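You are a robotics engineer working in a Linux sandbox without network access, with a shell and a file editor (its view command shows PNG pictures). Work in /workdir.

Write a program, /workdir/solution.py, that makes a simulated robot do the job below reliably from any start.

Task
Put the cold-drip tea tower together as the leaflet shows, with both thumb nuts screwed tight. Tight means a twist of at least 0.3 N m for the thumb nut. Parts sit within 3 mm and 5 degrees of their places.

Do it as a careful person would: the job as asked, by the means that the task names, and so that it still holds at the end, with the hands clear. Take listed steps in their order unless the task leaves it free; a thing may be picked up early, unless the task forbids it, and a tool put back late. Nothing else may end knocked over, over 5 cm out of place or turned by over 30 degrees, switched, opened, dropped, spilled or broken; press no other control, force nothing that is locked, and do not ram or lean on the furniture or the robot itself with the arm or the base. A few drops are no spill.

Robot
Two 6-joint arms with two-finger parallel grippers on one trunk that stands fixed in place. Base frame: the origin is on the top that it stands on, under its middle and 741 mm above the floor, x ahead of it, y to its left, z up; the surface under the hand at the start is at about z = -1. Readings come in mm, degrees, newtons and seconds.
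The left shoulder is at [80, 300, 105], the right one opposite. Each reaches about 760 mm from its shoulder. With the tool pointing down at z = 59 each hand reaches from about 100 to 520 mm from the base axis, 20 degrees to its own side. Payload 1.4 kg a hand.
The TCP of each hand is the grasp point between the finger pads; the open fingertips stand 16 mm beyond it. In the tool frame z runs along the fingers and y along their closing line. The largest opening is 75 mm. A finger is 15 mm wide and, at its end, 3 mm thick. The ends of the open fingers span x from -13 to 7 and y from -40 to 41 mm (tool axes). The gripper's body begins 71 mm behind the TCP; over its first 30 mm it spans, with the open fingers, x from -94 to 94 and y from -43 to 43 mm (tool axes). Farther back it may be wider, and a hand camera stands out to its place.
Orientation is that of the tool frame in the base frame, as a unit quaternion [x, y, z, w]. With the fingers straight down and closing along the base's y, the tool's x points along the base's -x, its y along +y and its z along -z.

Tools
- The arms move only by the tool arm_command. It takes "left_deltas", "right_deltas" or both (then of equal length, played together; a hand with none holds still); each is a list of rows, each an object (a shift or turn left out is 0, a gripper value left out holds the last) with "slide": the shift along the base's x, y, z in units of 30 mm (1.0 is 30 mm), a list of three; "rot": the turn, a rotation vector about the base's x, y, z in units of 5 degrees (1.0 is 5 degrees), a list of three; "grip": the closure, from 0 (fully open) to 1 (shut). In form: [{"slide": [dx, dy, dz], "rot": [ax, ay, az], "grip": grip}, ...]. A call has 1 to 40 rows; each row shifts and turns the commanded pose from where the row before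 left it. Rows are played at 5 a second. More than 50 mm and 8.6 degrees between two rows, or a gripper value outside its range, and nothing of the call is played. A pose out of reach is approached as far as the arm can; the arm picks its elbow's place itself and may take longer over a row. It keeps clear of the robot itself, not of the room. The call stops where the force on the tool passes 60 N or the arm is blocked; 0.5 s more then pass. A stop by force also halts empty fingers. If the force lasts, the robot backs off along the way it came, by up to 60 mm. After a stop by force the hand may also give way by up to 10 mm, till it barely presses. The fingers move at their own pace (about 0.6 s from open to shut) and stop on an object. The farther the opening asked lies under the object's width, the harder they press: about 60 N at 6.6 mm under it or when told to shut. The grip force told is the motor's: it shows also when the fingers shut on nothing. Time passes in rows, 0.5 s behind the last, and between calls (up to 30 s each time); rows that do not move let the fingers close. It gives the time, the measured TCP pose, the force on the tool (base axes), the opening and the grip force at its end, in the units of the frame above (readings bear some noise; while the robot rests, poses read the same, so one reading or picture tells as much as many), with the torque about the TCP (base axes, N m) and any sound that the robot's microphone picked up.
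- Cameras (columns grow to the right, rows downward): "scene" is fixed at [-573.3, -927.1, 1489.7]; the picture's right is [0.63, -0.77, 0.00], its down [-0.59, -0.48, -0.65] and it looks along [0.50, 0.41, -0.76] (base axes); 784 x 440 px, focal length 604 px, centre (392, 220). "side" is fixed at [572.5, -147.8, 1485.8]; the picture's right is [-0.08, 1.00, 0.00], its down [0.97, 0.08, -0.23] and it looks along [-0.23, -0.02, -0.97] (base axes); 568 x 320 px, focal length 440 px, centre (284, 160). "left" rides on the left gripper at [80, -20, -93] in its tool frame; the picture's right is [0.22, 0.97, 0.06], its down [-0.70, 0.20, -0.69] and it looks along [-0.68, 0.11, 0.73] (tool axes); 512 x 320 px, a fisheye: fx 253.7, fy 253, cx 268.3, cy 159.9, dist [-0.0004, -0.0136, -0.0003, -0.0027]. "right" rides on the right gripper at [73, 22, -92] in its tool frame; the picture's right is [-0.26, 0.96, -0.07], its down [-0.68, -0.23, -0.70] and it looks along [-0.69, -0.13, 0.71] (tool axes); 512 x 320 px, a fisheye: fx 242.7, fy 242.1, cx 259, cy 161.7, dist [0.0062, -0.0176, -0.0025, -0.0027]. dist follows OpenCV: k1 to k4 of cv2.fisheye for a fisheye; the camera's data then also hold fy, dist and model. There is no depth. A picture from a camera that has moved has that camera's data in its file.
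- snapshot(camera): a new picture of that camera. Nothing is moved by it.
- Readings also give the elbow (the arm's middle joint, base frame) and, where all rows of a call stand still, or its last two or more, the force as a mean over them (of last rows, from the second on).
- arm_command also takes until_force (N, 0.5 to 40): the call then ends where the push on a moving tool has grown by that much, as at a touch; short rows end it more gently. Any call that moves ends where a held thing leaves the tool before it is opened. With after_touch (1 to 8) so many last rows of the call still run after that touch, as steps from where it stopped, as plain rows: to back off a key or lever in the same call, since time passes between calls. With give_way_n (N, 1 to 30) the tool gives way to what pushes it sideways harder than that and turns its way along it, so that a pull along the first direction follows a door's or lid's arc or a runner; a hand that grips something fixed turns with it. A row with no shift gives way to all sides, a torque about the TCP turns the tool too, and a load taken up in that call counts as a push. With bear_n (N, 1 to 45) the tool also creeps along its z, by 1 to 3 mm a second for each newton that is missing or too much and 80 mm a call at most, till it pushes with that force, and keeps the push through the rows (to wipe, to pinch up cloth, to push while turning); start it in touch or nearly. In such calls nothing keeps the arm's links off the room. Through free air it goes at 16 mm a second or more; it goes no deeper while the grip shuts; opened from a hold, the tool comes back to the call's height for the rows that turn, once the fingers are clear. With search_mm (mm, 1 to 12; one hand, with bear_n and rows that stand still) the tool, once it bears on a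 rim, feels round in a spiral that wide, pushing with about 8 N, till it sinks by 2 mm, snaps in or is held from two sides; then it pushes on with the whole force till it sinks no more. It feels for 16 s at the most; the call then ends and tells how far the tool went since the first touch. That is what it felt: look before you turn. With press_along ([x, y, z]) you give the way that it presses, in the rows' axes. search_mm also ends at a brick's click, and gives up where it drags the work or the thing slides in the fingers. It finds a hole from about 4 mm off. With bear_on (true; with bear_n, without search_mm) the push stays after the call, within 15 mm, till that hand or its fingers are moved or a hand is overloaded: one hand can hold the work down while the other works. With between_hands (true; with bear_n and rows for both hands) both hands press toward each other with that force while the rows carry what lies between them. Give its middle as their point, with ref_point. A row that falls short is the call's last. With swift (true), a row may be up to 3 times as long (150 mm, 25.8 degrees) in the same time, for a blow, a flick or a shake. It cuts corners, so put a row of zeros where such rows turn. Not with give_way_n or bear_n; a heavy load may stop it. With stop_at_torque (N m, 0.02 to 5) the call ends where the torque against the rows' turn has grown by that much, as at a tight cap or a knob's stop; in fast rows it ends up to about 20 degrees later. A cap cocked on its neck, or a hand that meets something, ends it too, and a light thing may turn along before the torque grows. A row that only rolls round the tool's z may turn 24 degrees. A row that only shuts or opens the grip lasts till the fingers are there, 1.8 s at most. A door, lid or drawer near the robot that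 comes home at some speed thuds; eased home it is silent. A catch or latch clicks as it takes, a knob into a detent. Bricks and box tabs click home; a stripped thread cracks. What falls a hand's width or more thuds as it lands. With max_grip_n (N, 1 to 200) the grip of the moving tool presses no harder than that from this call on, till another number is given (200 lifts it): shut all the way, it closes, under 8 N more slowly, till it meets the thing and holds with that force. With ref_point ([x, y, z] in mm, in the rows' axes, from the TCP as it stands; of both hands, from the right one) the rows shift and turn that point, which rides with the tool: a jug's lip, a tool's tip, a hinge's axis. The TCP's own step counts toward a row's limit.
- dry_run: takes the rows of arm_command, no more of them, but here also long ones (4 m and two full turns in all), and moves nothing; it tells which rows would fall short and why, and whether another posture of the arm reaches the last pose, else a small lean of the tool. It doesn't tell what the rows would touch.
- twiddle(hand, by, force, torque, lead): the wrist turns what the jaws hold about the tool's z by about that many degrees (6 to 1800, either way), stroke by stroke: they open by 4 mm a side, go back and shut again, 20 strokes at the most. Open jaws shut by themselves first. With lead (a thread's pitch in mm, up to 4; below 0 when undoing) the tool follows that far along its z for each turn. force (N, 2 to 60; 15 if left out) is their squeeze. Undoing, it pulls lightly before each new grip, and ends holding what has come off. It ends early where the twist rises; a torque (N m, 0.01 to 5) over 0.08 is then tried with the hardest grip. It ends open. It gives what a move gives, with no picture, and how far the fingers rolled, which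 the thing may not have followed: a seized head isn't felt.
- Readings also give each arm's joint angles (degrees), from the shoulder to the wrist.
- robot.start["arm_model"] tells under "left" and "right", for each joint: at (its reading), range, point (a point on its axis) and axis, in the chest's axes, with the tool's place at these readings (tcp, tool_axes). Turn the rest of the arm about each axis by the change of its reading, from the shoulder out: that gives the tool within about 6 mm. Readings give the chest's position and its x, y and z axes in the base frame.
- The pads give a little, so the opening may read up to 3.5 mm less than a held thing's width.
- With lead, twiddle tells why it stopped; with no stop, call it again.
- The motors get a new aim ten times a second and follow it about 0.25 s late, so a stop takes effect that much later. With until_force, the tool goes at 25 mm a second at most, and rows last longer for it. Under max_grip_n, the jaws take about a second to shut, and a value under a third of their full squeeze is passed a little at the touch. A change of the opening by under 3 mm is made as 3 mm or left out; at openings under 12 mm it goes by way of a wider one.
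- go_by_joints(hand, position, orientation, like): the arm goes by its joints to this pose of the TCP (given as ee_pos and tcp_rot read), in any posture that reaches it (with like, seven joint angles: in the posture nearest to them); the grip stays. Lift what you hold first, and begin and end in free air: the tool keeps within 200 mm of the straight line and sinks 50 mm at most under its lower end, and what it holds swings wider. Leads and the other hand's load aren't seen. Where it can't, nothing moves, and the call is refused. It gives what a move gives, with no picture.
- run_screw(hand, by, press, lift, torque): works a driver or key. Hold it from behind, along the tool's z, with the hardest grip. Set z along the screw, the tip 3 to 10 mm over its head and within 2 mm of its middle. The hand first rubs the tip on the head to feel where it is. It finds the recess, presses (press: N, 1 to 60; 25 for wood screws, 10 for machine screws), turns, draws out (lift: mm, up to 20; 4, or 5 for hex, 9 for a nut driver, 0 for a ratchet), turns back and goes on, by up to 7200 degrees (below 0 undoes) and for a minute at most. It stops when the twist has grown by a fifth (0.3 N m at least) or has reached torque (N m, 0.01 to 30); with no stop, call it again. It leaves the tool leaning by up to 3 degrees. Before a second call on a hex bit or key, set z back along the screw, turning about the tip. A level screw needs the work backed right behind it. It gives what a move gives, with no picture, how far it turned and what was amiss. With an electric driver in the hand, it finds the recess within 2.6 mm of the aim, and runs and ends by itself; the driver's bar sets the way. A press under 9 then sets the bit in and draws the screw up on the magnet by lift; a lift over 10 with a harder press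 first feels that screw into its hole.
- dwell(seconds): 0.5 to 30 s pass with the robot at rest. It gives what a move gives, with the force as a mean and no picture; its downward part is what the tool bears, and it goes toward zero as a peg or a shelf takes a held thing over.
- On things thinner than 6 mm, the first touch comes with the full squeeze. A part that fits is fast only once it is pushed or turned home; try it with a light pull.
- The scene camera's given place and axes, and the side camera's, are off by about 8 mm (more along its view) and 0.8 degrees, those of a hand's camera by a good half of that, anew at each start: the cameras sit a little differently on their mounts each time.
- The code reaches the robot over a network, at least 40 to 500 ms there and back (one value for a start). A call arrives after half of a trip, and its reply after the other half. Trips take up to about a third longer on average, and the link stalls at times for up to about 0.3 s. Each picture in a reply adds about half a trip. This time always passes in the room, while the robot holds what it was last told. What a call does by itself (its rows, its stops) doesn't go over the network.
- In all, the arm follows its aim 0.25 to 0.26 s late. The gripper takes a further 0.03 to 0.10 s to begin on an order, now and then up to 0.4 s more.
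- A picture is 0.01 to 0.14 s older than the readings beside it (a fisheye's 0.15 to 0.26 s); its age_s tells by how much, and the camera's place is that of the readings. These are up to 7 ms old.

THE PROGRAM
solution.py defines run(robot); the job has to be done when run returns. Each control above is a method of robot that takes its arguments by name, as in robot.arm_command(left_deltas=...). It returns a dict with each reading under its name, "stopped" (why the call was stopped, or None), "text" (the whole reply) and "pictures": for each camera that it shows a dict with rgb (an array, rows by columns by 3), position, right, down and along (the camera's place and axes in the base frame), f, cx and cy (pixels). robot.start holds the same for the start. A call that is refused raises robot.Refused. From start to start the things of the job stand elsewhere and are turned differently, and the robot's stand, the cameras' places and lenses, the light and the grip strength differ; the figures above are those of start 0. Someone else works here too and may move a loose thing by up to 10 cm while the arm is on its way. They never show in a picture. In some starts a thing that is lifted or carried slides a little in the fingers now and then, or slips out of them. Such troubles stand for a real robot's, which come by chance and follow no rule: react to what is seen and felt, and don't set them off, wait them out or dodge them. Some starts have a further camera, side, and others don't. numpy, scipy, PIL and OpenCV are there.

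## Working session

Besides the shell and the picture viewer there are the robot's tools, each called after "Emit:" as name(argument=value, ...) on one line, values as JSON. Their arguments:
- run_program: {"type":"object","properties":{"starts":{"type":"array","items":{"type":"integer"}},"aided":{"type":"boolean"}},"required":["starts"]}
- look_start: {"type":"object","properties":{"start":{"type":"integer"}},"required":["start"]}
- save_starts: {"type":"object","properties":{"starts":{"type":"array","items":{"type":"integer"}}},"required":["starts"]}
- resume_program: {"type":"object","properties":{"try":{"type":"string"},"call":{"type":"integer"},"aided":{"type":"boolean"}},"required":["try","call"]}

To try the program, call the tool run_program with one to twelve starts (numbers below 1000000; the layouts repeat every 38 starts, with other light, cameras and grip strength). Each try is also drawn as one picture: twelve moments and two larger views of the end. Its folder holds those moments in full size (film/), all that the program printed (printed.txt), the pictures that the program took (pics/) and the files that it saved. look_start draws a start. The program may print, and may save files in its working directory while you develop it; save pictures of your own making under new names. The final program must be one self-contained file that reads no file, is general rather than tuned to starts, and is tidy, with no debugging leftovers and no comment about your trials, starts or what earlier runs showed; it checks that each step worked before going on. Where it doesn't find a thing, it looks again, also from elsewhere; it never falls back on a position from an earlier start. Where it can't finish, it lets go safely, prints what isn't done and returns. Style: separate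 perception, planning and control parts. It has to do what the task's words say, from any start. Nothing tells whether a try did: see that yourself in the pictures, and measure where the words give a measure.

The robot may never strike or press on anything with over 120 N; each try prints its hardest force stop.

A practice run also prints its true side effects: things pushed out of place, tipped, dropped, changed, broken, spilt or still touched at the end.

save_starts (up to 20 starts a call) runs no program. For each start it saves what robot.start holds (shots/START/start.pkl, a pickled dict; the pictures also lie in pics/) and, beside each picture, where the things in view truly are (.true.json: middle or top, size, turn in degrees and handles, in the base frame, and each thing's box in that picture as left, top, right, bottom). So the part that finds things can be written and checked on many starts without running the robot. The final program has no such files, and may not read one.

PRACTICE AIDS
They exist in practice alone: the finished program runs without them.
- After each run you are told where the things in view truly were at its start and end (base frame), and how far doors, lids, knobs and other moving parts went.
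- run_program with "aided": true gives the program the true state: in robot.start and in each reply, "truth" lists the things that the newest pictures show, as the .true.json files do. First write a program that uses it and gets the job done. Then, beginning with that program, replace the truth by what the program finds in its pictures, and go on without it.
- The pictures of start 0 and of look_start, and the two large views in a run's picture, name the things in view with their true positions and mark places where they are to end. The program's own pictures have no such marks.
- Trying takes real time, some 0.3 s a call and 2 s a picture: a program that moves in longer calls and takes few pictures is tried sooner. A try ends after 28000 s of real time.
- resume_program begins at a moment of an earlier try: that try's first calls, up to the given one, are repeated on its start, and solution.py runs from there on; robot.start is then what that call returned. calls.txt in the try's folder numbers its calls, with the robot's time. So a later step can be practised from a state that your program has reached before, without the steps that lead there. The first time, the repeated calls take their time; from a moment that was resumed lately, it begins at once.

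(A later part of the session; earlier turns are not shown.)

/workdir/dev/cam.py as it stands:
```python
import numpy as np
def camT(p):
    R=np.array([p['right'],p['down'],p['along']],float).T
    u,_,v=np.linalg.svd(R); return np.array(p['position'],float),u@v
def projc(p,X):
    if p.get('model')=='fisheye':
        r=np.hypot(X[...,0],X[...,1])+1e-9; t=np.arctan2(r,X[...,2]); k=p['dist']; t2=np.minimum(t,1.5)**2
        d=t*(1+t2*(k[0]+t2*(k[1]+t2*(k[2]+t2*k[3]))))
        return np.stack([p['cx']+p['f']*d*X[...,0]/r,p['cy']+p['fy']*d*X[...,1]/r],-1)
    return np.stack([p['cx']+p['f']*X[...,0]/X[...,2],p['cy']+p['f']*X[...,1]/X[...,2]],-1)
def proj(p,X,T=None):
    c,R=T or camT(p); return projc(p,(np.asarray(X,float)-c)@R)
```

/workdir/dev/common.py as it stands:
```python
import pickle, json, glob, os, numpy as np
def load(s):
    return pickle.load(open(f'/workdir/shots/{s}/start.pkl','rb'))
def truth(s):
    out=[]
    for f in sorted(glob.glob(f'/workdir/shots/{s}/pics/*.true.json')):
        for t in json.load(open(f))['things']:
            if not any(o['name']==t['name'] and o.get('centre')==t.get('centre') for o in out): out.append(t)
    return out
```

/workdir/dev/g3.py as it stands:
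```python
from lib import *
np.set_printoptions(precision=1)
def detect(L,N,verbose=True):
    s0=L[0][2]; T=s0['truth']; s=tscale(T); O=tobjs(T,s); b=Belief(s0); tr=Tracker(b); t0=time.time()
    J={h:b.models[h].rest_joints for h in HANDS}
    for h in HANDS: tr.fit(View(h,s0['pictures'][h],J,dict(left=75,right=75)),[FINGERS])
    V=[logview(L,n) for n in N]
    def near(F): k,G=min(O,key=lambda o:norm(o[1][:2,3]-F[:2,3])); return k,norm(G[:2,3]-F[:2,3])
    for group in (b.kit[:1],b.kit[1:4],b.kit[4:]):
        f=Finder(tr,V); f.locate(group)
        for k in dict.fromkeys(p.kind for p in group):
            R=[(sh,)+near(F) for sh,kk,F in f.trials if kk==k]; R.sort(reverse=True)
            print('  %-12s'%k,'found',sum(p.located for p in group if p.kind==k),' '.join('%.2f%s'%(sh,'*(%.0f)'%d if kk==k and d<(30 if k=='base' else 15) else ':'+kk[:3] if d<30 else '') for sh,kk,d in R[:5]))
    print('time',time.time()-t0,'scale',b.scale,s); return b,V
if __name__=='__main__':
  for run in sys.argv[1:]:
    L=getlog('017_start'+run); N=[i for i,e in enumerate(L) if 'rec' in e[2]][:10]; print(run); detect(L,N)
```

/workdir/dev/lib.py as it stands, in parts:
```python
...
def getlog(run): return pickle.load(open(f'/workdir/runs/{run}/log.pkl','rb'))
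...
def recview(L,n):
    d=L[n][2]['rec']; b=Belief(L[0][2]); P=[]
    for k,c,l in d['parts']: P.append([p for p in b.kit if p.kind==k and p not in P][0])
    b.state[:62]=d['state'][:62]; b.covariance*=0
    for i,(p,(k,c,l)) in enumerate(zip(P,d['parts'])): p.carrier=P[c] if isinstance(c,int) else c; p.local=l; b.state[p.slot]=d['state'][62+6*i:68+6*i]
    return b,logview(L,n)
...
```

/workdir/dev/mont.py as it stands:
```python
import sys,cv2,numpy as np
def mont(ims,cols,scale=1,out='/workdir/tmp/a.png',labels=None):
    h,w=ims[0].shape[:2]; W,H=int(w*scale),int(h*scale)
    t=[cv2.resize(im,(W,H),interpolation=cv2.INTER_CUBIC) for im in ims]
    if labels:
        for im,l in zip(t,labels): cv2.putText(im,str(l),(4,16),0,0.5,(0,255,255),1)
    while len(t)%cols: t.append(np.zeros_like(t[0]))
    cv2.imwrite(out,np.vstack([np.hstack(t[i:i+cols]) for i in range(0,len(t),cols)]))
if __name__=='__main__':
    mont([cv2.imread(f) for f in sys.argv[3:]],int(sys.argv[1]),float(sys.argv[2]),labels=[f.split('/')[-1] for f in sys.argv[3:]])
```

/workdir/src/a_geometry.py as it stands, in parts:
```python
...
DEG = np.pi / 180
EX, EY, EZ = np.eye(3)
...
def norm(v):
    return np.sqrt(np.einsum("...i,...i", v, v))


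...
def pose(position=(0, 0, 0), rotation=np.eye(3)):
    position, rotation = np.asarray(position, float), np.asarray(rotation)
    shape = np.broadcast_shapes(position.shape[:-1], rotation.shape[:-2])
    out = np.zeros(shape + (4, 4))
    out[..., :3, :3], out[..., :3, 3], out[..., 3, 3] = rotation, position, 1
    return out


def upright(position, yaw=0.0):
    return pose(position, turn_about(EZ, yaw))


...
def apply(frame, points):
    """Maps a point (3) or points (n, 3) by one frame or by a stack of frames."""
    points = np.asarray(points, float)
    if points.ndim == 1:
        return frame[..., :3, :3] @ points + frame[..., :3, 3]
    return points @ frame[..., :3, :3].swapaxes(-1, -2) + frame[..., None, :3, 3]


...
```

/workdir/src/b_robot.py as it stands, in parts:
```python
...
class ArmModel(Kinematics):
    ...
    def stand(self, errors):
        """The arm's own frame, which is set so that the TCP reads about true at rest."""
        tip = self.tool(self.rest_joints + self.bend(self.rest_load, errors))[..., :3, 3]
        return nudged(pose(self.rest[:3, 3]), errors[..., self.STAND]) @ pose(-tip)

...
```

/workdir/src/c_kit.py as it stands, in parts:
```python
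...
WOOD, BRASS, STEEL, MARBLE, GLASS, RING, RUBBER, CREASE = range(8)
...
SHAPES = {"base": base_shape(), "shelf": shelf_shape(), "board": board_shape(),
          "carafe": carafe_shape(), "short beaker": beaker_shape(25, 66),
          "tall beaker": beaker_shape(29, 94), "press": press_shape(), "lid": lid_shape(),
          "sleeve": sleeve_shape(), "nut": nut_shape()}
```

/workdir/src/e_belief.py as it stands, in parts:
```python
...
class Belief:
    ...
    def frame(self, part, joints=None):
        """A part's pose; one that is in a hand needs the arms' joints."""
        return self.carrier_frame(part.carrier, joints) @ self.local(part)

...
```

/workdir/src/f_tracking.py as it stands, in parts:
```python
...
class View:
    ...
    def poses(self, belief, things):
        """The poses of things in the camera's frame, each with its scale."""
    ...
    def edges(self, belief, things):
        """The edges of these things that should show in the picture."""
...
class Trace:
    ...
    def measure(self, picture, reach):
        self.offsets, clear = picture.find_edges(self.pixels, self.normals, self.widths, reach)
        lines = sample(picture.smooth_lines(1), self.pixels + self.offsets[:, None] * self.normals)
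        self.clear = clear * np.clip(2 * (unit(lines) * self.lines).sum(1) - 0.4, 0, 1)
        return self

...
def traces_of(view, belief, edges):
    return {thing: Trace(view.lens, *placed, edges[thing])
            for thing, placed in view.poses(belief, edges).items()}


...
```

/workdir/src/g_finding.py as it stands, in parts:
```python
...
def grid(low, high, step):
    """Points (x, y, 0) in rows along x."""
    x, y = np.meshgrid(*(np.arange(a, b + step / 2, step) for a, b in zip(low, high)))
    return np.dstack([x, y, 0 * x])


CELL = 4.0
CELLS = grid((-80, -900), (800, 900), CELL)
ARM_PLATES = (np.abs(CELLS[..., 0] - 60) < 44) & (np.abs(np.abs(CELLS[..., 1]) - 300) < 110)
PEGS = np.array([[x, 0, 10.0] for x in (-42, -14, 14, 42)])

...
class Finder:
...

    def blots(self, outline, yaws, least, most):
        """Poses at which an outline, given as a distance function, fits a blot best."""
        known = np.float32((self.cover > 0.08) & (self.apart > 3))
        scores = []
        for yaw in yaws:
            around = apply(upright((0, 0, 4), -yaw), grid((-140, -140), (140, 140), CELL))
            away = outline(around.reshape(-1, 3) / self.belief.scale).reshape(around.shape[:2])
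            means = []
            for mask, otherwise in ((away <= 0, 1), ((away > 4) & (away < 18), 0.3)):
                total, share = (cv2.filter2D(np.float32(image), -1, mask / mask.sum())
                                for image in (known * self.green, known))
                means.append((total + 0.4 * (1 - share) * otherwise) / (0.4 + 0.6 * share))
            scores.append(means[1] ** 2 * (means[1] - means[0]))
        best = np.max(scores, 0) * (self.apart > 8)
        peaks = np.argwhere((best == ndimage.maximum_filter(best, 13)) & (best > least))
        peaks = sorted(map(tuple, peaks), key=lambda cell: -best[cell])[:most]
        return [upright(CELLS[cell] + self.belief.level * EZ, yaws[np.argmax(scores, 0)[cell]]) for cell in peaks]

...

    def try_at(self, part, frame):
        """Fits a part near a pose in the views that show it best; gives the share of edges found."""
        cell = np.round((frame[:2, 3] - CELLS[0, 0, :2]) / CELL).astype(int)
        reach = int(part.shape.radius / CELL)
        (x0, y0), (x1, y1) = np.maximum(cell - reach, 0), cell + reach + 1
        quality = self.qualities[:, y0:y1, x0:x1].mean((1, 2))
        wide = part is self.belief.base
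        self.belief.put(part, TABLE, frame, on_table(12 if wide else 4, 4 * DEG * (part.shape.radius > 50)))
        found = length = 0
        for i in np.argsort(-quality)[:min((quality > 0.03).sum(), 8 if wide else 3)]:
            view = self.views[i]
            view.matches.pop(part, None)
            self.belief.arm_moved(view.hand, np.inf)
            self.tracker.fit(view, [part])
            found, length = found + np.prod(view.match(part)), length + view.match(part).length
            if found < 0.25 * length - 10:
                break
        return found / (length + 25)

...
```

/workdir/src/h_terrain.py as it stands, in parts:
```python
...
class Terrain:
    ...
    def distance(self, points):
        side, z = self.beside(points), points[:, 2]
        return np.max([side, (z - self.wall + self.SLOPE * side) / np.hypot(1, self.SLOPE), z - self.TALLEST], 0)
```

View /workdir/tmp/a.png

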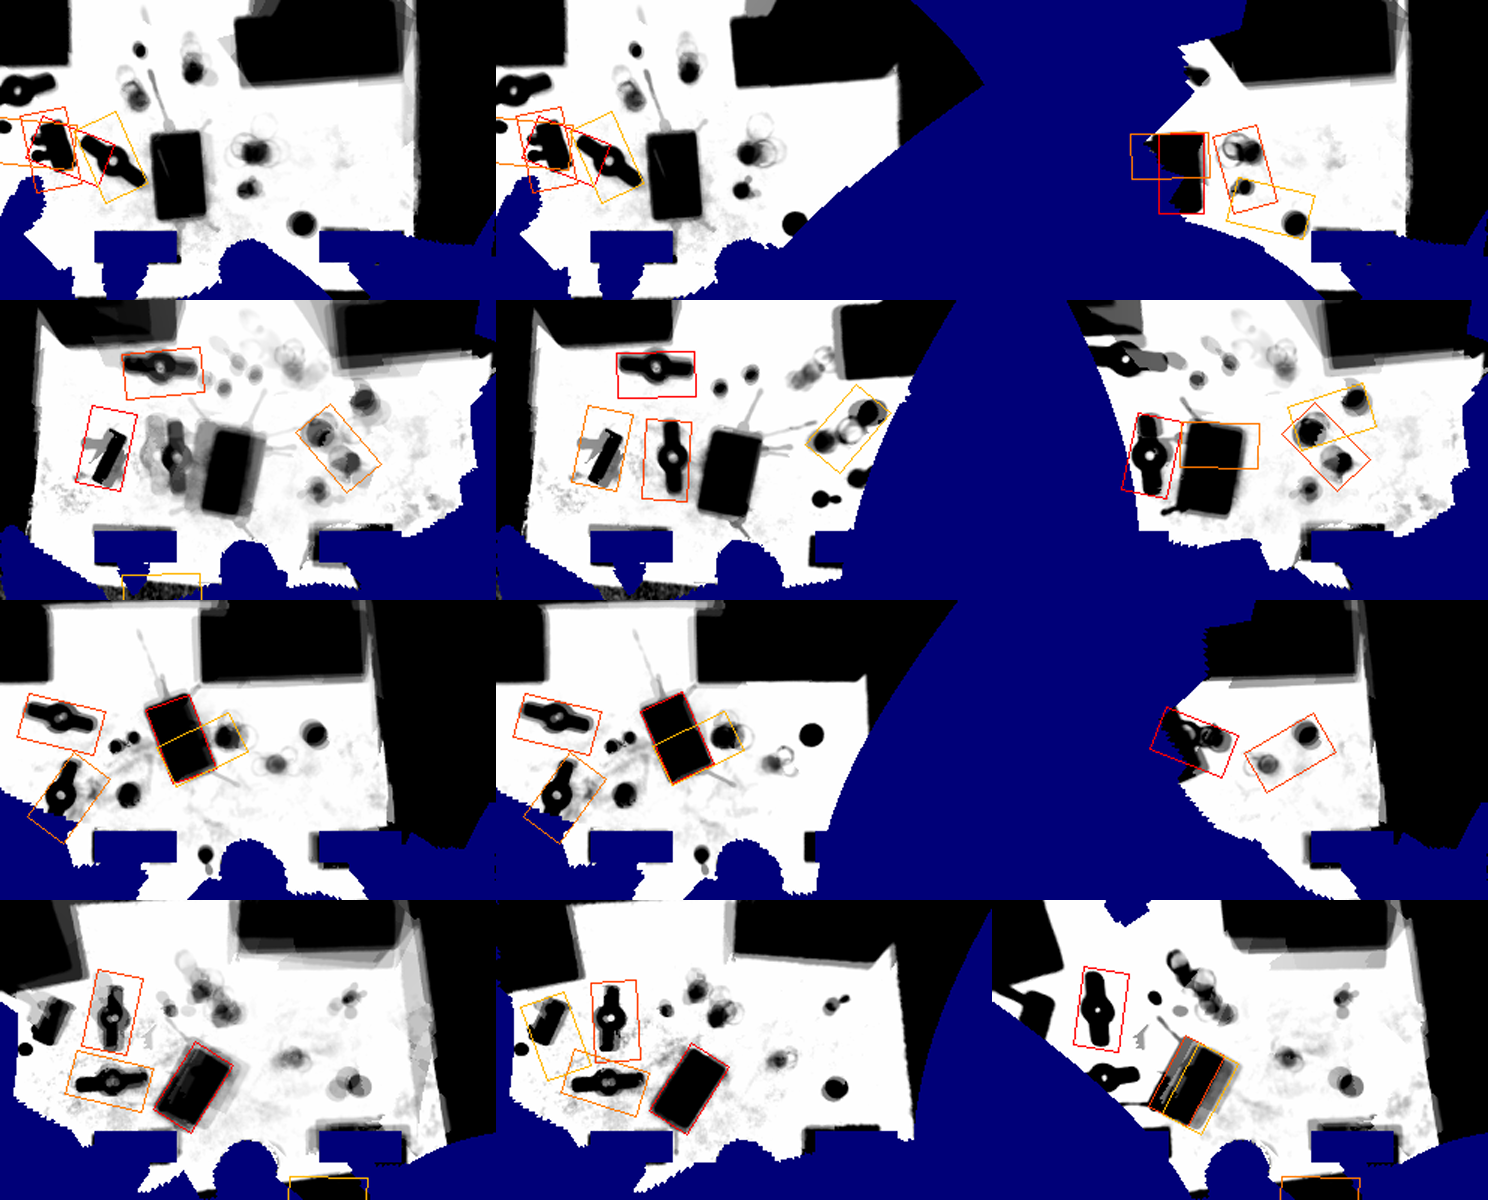

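```bash
cd /workdir; python - <<'E'
p='src/g_finding.py'; s=open(p).read()
a=s.index('    def blots('); b=s.index('    def try_at(')
s=s[:a]+'''    def blot_scores(self, inside, around):
        """How much the table is covered under one mask and bare under another, about each cell."""
        known, means = (self.cover > 0.08) & (self.apart > 3), []
        for mask, otherwise in ((inside, 1), (around, 0.3)):
            total, share = (cv2.filter2D(np.float32(image), -1, mask / mask.sum())
                            for image in (known * self.green, known))
            means.append((total + 0.4 * (1 - share) * otherwise) / (0.4 + 0.6 * share))
        inner, outer = means
        return (outer - inner) * (1 - inner) * outer ** 2 * (self.apart > 8)

    def peaks(self, scores, yaws, most):
        best, which = np.max(scores, 0), np.argmax(scores, 0)
        cells = np.argwhere((best == ndimage.maximum_filter(best, 13)) & (best > 0.03))
        return [upright(CELLS[cell] + self.belief.level * EZ, yaws[which[cell]])
                for cell in sorted(map(tuple, cells), key=lambda cell: -best[cell])[:most]]

    def guesses(self, kind):
        """Poses at which a kind of part might stand."""
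        shape, scale = SHAPES[kind], self.belief.scale
        window = grid((-140, -140), (140, 140), CELL) / scale
        if shape.radius > 50:
            yaws, rim = np.arange(0, 180, 4) * DEG, 14 if kind == "base" else 6
            away = [shape.distance(apply(upright(4 * EZ, -yaw), window)).T for yaw in yaws]
            return self.peaks([self.blot_scores(d <= 0, (d > rim) & (d < rim + 14)) for d in away], yaws, 4)
        away = norm(window)
        frames = self.peaks([self.blot_scores(away < r, (away > 1.7 * r) & (away < 1.7 * r + 14))
                             for r in (12, 17, 22)], [0, 0, 0], 10)
        for board in self.belief.parts:
            if (board.kind, kind) == ("board", "sleeve"):
                frames += list(self.belief.frame(board) @ pose(BOARD_SPOTS * scale))
        return frames

'''+s[b:]
s=s.replace("PEGS = np.array([[x, 0, 10.0] for x in (-42, -14, 14, 42)])","BOARD_SPOTS = grid((-48, -12), (48, 12), 12).reshape(-1, 3) + 10 * EZ")
open(p,'w').write(s)
E
cd dev; python g3.py 3 7 11 12 > ../tmp/o1 & cd /workdir/dev; python g3.py 13 14 16 18 > ../tmp/o2; wait; cat ../tmp/o1 ../tmp/o2
```

```text
3
  base         found 1 0.83*(3) 0.31 0.17 0.09
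  shelf        found 2 0.89*(5) 0.67*(8) 0.16:sle 0.16:sle
  board        found 1 0.51*(5) 0.36 0.26 0.25:she
  sleeve       found 2 0.73*(3) 0.73*(5) 0.73*(9) 0.73*(6) 0.72*(7)
  lid          found 1 0.74*(4) 0.60:tal 0.50:sho 0.35:car 0.28:pre
  tall beaker  found 1 0.69*(2) 0.28:lid 0.18:sho 0.15:pre 0.14:nut
  short beaker found 0 0.41*(3) 0.28:tal 0.25:lid 0.17:nut 0.17:pre
  press        found 1 0.84*(5) 0.34:tal 0.32:sho 0.31:lid 0.29
  carafe       found 0 0.43*(5) 0.28:lid 0.25:tal 0.18:sho 0.08:pre
  nut          found 2 0.58:tal 0.54*(4) 0.49:sho 0.48*(9) 0.29:lid
time 24.698575258255005 scale 1.0412064386882323 1.0379061371841156
7
  base         found 1 0.75*(1) 0.45 0.38 0.16:she
  shelf        found 2 0.91*(1) 0.88*(0) 0.22:boa 0.18:lid
  board        found 1 0.84*(1) 0.41:she 0.37:she 0.35
  sleeve       found 2 0.78*(2) 0.78*(1) 0.78*(4) 0.78*(3) 0.78*(1)
  lid          found 1 0.76*(1) 0.58:tal 0.45:sho 0.37:car 0.32:pre
  tall beaker  found 1 0.68*(1) 0.19:sho 0.14:nut 0.14:pre 0.12:lid
  short beaker found 1 0.46*(1) 0.33:tal 0.20:lid 0.17:pre 0.16:nut
  press        found 1 0.79*(1) 0.43:sho 0.36:tal 0.34 0.32
  carafe       found 0 0.38*(4) 0.32:tal 0.23:sho 0.22:lid 0.13:pre
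  nut          found 2 0.81*(2) 0.75*(3) 0.68:tal 0.65:sho 0.39:pre
time 25.84678602218628 scale 0.9599043008334237 0.9548736462093863
11
  base         found 1 0.82*(0) 0.65*(13) 0.31 0.16:she
  shelf        found 2 0.88*(2) 0.78*(1) 0.19 0.18
  board        found 0 0.40 0.35:she 0.34 0.28:she
  sleeve       found 0 0.38:pre 0.27:tal 0.27:sho 0.21:car 0.20:lid
  lid          found 1 0.76*(2) 0.71:tal 0.67:sho 0.47:car 0.35:sle
  tall beaker  found 1 0.75*(2) 0.26:sho 0.19:lid 0.17:pre 0.15
  short beaker found 1 0.70*(1) 0.38:tal 0.25:lid 0.24:pre 0.17:car
  press        found 1 0.84*(2) 0.45:sho 0.40:tal 0.36:lid 0.33:sle
  carafe       found 1 0.60*(1) 0.32:sho 0.31:tal 0.15:lid 0.14:sle
  nut          found 2 0.72*(0) 0.71:tal 0.70*(1) 0.68:sho 0.38:pre
time 21.875938177108765 scale 0.9285325986992419 0.9296028880866426
12
  base         found 1 0.82*(1) 0.19:she 0.17:she 0.17
  shelf        found 2 0.90*(1) 0.69*(2) 0.21:sle 0.19:sle
  board        found 1 0.52*(1) 0.37 0.25 0.24:she
  sleeve       found 2 0.71*(5) 0.71*(2) 0.71*(7) 0.71*(2) 0.71*(5)
  lid          found 1 0.71*(1) 0.59:tal 0.56:sho 0.38:pre 0.37:car
  tall beaker  found 1 0.79*(1) 0.28:sho 0.20:nut 0.18:car 0.17:pre
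  short beaker found 1 0.53*(3) 0.43:tal 0.27:pre 0.26:lid 0.21:nut
  press        found 1 0.85*(0) 0.46:tal 0.42:sho 0.36:lid 0.32:car
  carafe       found 0 0.43*(1) 0.42:tal 0.24:lid 0.20:sho 0.16:pre
  nut          found 2 0.84*(1) 0.71:tal 0.65*(1) 0.59:sho 0.41:pre
time 23.78067445755005 scale 0.9588510818674025 0.9557761732851986
13
  base         found 1 0.84*(1) 0.36 0.24:sle 0.19:sle
  shelf        found 2 0.96*(3) 0.81*(2) 0.19 0.16:sle
  board        found 1 0.82*(4) 0.37 0.37 0.30:she
  sleeve       found 2 0.76*(4) 0.76*(7) 0.76*(7) 0.75*(5) 0.75*(7)
  lid          found 1 0.77*(1) 0.69:tal 0.42:sho 0.35:pre 0.19:car
  tall beaker  found 1 0.77*(1) 0.24:nut 0.21:sho 0.19:pre 0.18:car
  short beaker found 1 0.70*(3) 0.39:tal 0.30:pre 0.27:lid 0.23:nut
  press        found 1 0.87*(1) 0.44:tal 0.37:sho 0.31:lid 0.28:nut
  carafe       found 1 0.58*(3) 0.36:pre 0.33:sho 0.27:tal 0.26:lid
  nut          found 2 0.73*(1) 0.72*(1) 0.63:tal 0.61:sho 0.42:pre
time 25.355967044830322 scale 1.0152090101625568 1.022563176895307
14
  base         found 1 0.86*(2) 0.36 0.32 0.29
  shelf        found 2 0.89*(4) 0.83*(1) 0.19 0.18
  board        found 0 0.40 0.38 0.37 0.14:lid
  sleeve       found 0 0.41:nut 0.34:pre 0.34:tal 0.31:car 0.31:sho
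  lid          found 1 0.78*(3) 0.65:tal 0.55:car 0.42:sho 0.33:pre
  tall beaker  found 1 0.80*(2) 0.36:sho 0.24:nut 0.24:car 0.23:nut
  short beaker found 1 0.79*(2) 0.40:tal 0.34:lid 0.33:car 0.27:nut
  press        found 1 0.82*(3) 0.51:sho 0.43:tal 0.39:car 0.34:nut
  carafe       found 1 0.78*(1) 0.41:sho 0.33:tal 0.31:lid 0.22:pre
  nut          found 2 0.80*(2) 0.80*(4) 0.70:sho 0.66:tal 0.35
time 22.649301528930664 scale 0.9898073121338724 0.9891696750902527
16
  base         found 1 0.79*(1) 0.18:she 0.13 0.13
  shelf        found 2 0.93*(1) 0.90*(0) 0.27:sle 0.19:boa
  board        found 1 0.78*(2) 0.37:she 0.37:she 0.35:she
  sleeve       found 2 0.79*(3) 0.79*(4) 0.79*(2) 0.78*(2) 0.78*(1)
  lid          found 1 0.80*(3) 0.66:tal 0.49:sho 0.31:pre 0.28:car
  tall beaker  found 1 0.75*(3) 0.32:sho 0.21:pre 0.20:nut 0.15:nut
  short beaker found 1 0.62*(2) 0.37:tal 0.25:nut 0.21:pre 0.21:lid
  press        found 1 0.74*(3) 0.50:tal 0.49:sho 0.33 0.32:car
  carafe       found 1 0.57*(2) 0.32:tal 0.30:sho 0.27:lid 0.09
  nut          found 2 0.76*(2) 0.74*(3) 0.74:tal 0.66:sho 0.39:pre
time 25.45695161819458 scale 0.939271030377708 0.9332129963898917
18
  base         found 1 0.72*(2) 0.28 0.28 0.20
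  shelf        found 2 0.88*(2) 0.77*(1) 0.19:sle 0.18:sle
  board        found 1 0.54*(3) 0.35:she 0.30 0.25:she
  sleeve       found 2 0.76*(6) 0.76*(4) 0.76*(6) 0.76*(5) 0.75*(3)
  lid          found 1 0.69*(2) 0.57:tal 0.53:sho 0.39:car 0.30
  tall beaker  found 0 0.58*(1) 0.25:nut 0.21:sho 0.21:nut 0.20:lid
  short beaker found 0 0.39*(2) 0.34:car 0.28:tal 0.26:nut 0.25:nut
  press        found 1 0.81*(1) 0.43:sho 0.38:tal 0.37:car 0.35
  carafe       found 1 0.67*(1) 0.22:lid 0.10:sho 0.10:nut 0.07:tal
  nut          found 2 0.81*(1) 0.73:tal 0.58*(3) 0.49:sho 0.40:car
time 24.85923457145691 scale 0.9381427126446343 0.9341155234657039
```

Emit:
save_starts(starts=[38,39,76])

```text
shots/38: start.pkl, pics/000_scene.true.json, pics/000_right.true.json, pics/000_left.true.json, pics/000_side.true.json
shots/39: start.pkl, pics/000_scene.true.json, pics/000_right.true.json, pics/000_left.true.json, pics/000_side.true.json
shots/76: start.pkl, pics/000_scene.true.json, pics/000_right.true.json, pics/000_left.true.json, pics/000_side.true.json
```

```bash
cd /workdir/dev; python - <<'E'
from common import *
import collections
for s in (0,38,76,1,39):
    print(s,[(t['name'][:12],[round(c) for c in t['centre'][:2]],t['size'][0]) for t in sorted(truth(s),key=lambda t:t['name'])][:9])
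C=collections.defaultdict(list)
for s in range(38):
    for t in truth(s):
        if not any(k in t['name'] for k in ('base','glass','walnut','press','sleeve','nut','peg')): C[t['name']].append(t['centre']+t['size'])
for k,v in C.items(): print(k,len(v),np.min(v,0),np.max(v,0))
E
```

```text
0 [('brass sleeve', [300, 281], 18.0), ('brass sleeve', [366, 278], 18.0), ('glass carafe', [506, -166], 58.0), ('leaf press', [274, -392], 41.0), ('leaflet', [656, -470], 432.0), ('marble tower', [214, -149], 212.0), ('peg board', [344, 267], 51.0), ('ribbon carto', [577, 693], 303.0), ('short glass ', [383, -272], 51.0)]
38 [('brass sleeve', [300, 281], 18.0), ('brass sleeve', [366, 278], 18.0), ('glass carafe', [506, -166], 58.0), ('leaf press', [274, -392], 41.0), ('leaflet', [656, -470], 432.0), ('marble tower', [214, -149], 212.0), ('peg board', [344, 267], 51.0), ('ribbon carto', [577, 693], 303.0), ('short glass ', [383, -272], 51.0)]
76 [('brass sleeve', [300, 281], 18.0), ('brass sleeve', [366, 278], 18.0), ('glass carafe', [506, -166], 58.0), ('leaf press', [274, -392], 41.0), ('leaflet', [656, -470], 432.0), ('marble tower', [214, -149], 212.0), ('peg board', [344, 267], 51.0), ('ribbon carto', [577, 693], 303.0), ('short glass ', [383, -272], 51.0)]
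1 [('brass sleeve', [299, 314], 18.0), ('brass sleeve', [355, 328], 18.0), ('glass carafe', [403, -258], 57.0), ('leaf press', [301, -315], 41.0), ('leaflet', [645, -344], 423.0), ('marble tower', [262, -67], 212.0), ('peg board', [337, 333], 50.0), ('short glass ', [468, -138], 50.0), ('tall glass b', [149, -235], 58.0)]
39 [('brass sleeve', [299, 314], 18.0), ('brass sleeve', [355, 328], 18.0), ('glass carafe', [403, -258], 57.0), ('leaf press', [301, -315], 41.0), ('leaflet', [645, -344], 423.0), ('marble tower', [262, -67], 212.0), ('peg board', [337, 333], 50.0), ('short glass ', [468, -138], 50.0), ('tall glass b', [149, -235], 58.0)]
tea leaf carton 37 [536. 221.  51. 280. 185. 121.] [699. 691.  68. 325. 216. 141.]
leaflet 38 [ 535. -543.  115.  389.  178.  246.] [ 718. -104.  141.  455.  209.  287.]
ribbon carton 8 [577. 644.  41. 279. 188. 102.] [640. 693.  54. 319. 212. 111.]
kitchen printer 5 [ 242. -736.   54.  130.  160.  122.] [ 393. -628.   60.  130.  160.  122.]
```

```bash
cd /workdir/dev; cat > g5.py <<'E'
from lib import *
S=collections.defaultdict(list)
for run in (13,14,12,7):
    L=getlog('017_start%d'%run); N=[i for i,e in enumerate(L) if 'rec' in e[2]]
    for n in N[10:20]+N[20:90:3]:
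        b,v=recview(L,n); E=v.edges(b,b.parts)
        for p,t in traces_of(v,b,E).items():
            t.measure(v.picture,2); d=norm(v.poses(b,[p])[p][0][:3,3])
            for st in set(t.stuffs):
                m=t.stuffs==st; w=t.weights[m]
                if w.sum()>5: S[p.kind,st,d>230].append((w*t.clear[m]*(abs(t.offsets[m])<1.2)).sum()/w.sum())
names='WOOD BRASS STEEL MARBLE GLASS RING RUBBER CREASE'.split()
for k,st in sorted({k[:2] for k in S}): print(k,names[st],*[(len(S[k,st,f]),np.percentile(S[k,st,f] or [0],[10,50])) for f in (False,True)])
E
python g5.py | sed 's/array//g'
```

```text
base BRASS (9, ([0.66, 0.9 ])) (59, ([0.74, 0.92]))
base STEEL (10, ([0.43, 0.6 ])) (66, ([0.6 , 0.74]))
base MARBLE (11, ([0.86, 0.94])) (66, ([0.58, 0.92]))
base CREASE (10, ([0.58, 0.85])) (57, ([0.65, 0.87]))
board WOOD (9, ([0.84, 0.89])) (38, ([0.45, 0.83]))
board CREASE (8, ([0.9 , 0.97])) (33, ([0.65, 0.88]))
carafe GLASS (17, ([0.21, 0.45])) (32, ([0.21, 0.44]))
carafe RING (17, ([0.57, 0.75])) (36, ([0.49, 0.87]))
lid WOOD (1, ([0.86, 0.86])) (52, ([0.32, 0.54]))
lid BRASS (1, ([0.56, 0.56])) (47, ([0.09, 0.56]))
lid CREASE (0, ([0., 0.])) (51, ([0.41, 0.8 ]))
nut BRASS (2, ([0.78, 0.83])) (118, ([0.39, 0.65]))
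nut CREASE (2, ([0.73, 0.75])) (100, ([0.11, 0.5 ]))
press WOOD (23, ([0.45, 0.72])) (16, ([0.87, 0.96]))
press STEEL (22, ([0.53, 0.67])) (23, ([0.56, 0.74]))
press CREASE (18, ([0.66, 0.84])) (18, ([0.83, 0.98]))
shelf WOOD (52, ([0.79, 0.9 ])) (102, ([0.78, 0.91]))
shelf CREASE (49, ([0.59, 0.87])) (102, ([0.65, 0.87]))
short beaker BRASS (14, ([0.1 , 0.54])) (27, ([0.32, 0.59]))
short beaker GLASS (27, ([0.27, 0.53])) (6, ([0.2, 0.5]))
short beaker RING (29, ([0.6 , 0.77])) (32, ([0.42, 0.72]))
short beaker CREASE (13, ([0.25, 0.4 ])) (23, ([0.45, 0.74]))
sleeve BRASS (33, ([0.61, 0.81])) (70, ([0.47, 0.73]))
sleeve CREASE (8, ([0.49, 0.71])) (38, ([0.2 , 0.44]))
tall beaker BRASS (2, ([0.72, 0.72])) (40, ([0.24, 0.56]))
tall beaker GLASS (5, ([0.31, 0.49])) (31, ([0.21, 0.52]))
tall beaker RING (6, ([0.43, 0.77])) (55, ([0.41, 0.87]))
tall beaker CREASE (2, ([0.3 , 0.34])) (34, ([0.18, 0.67]))
```

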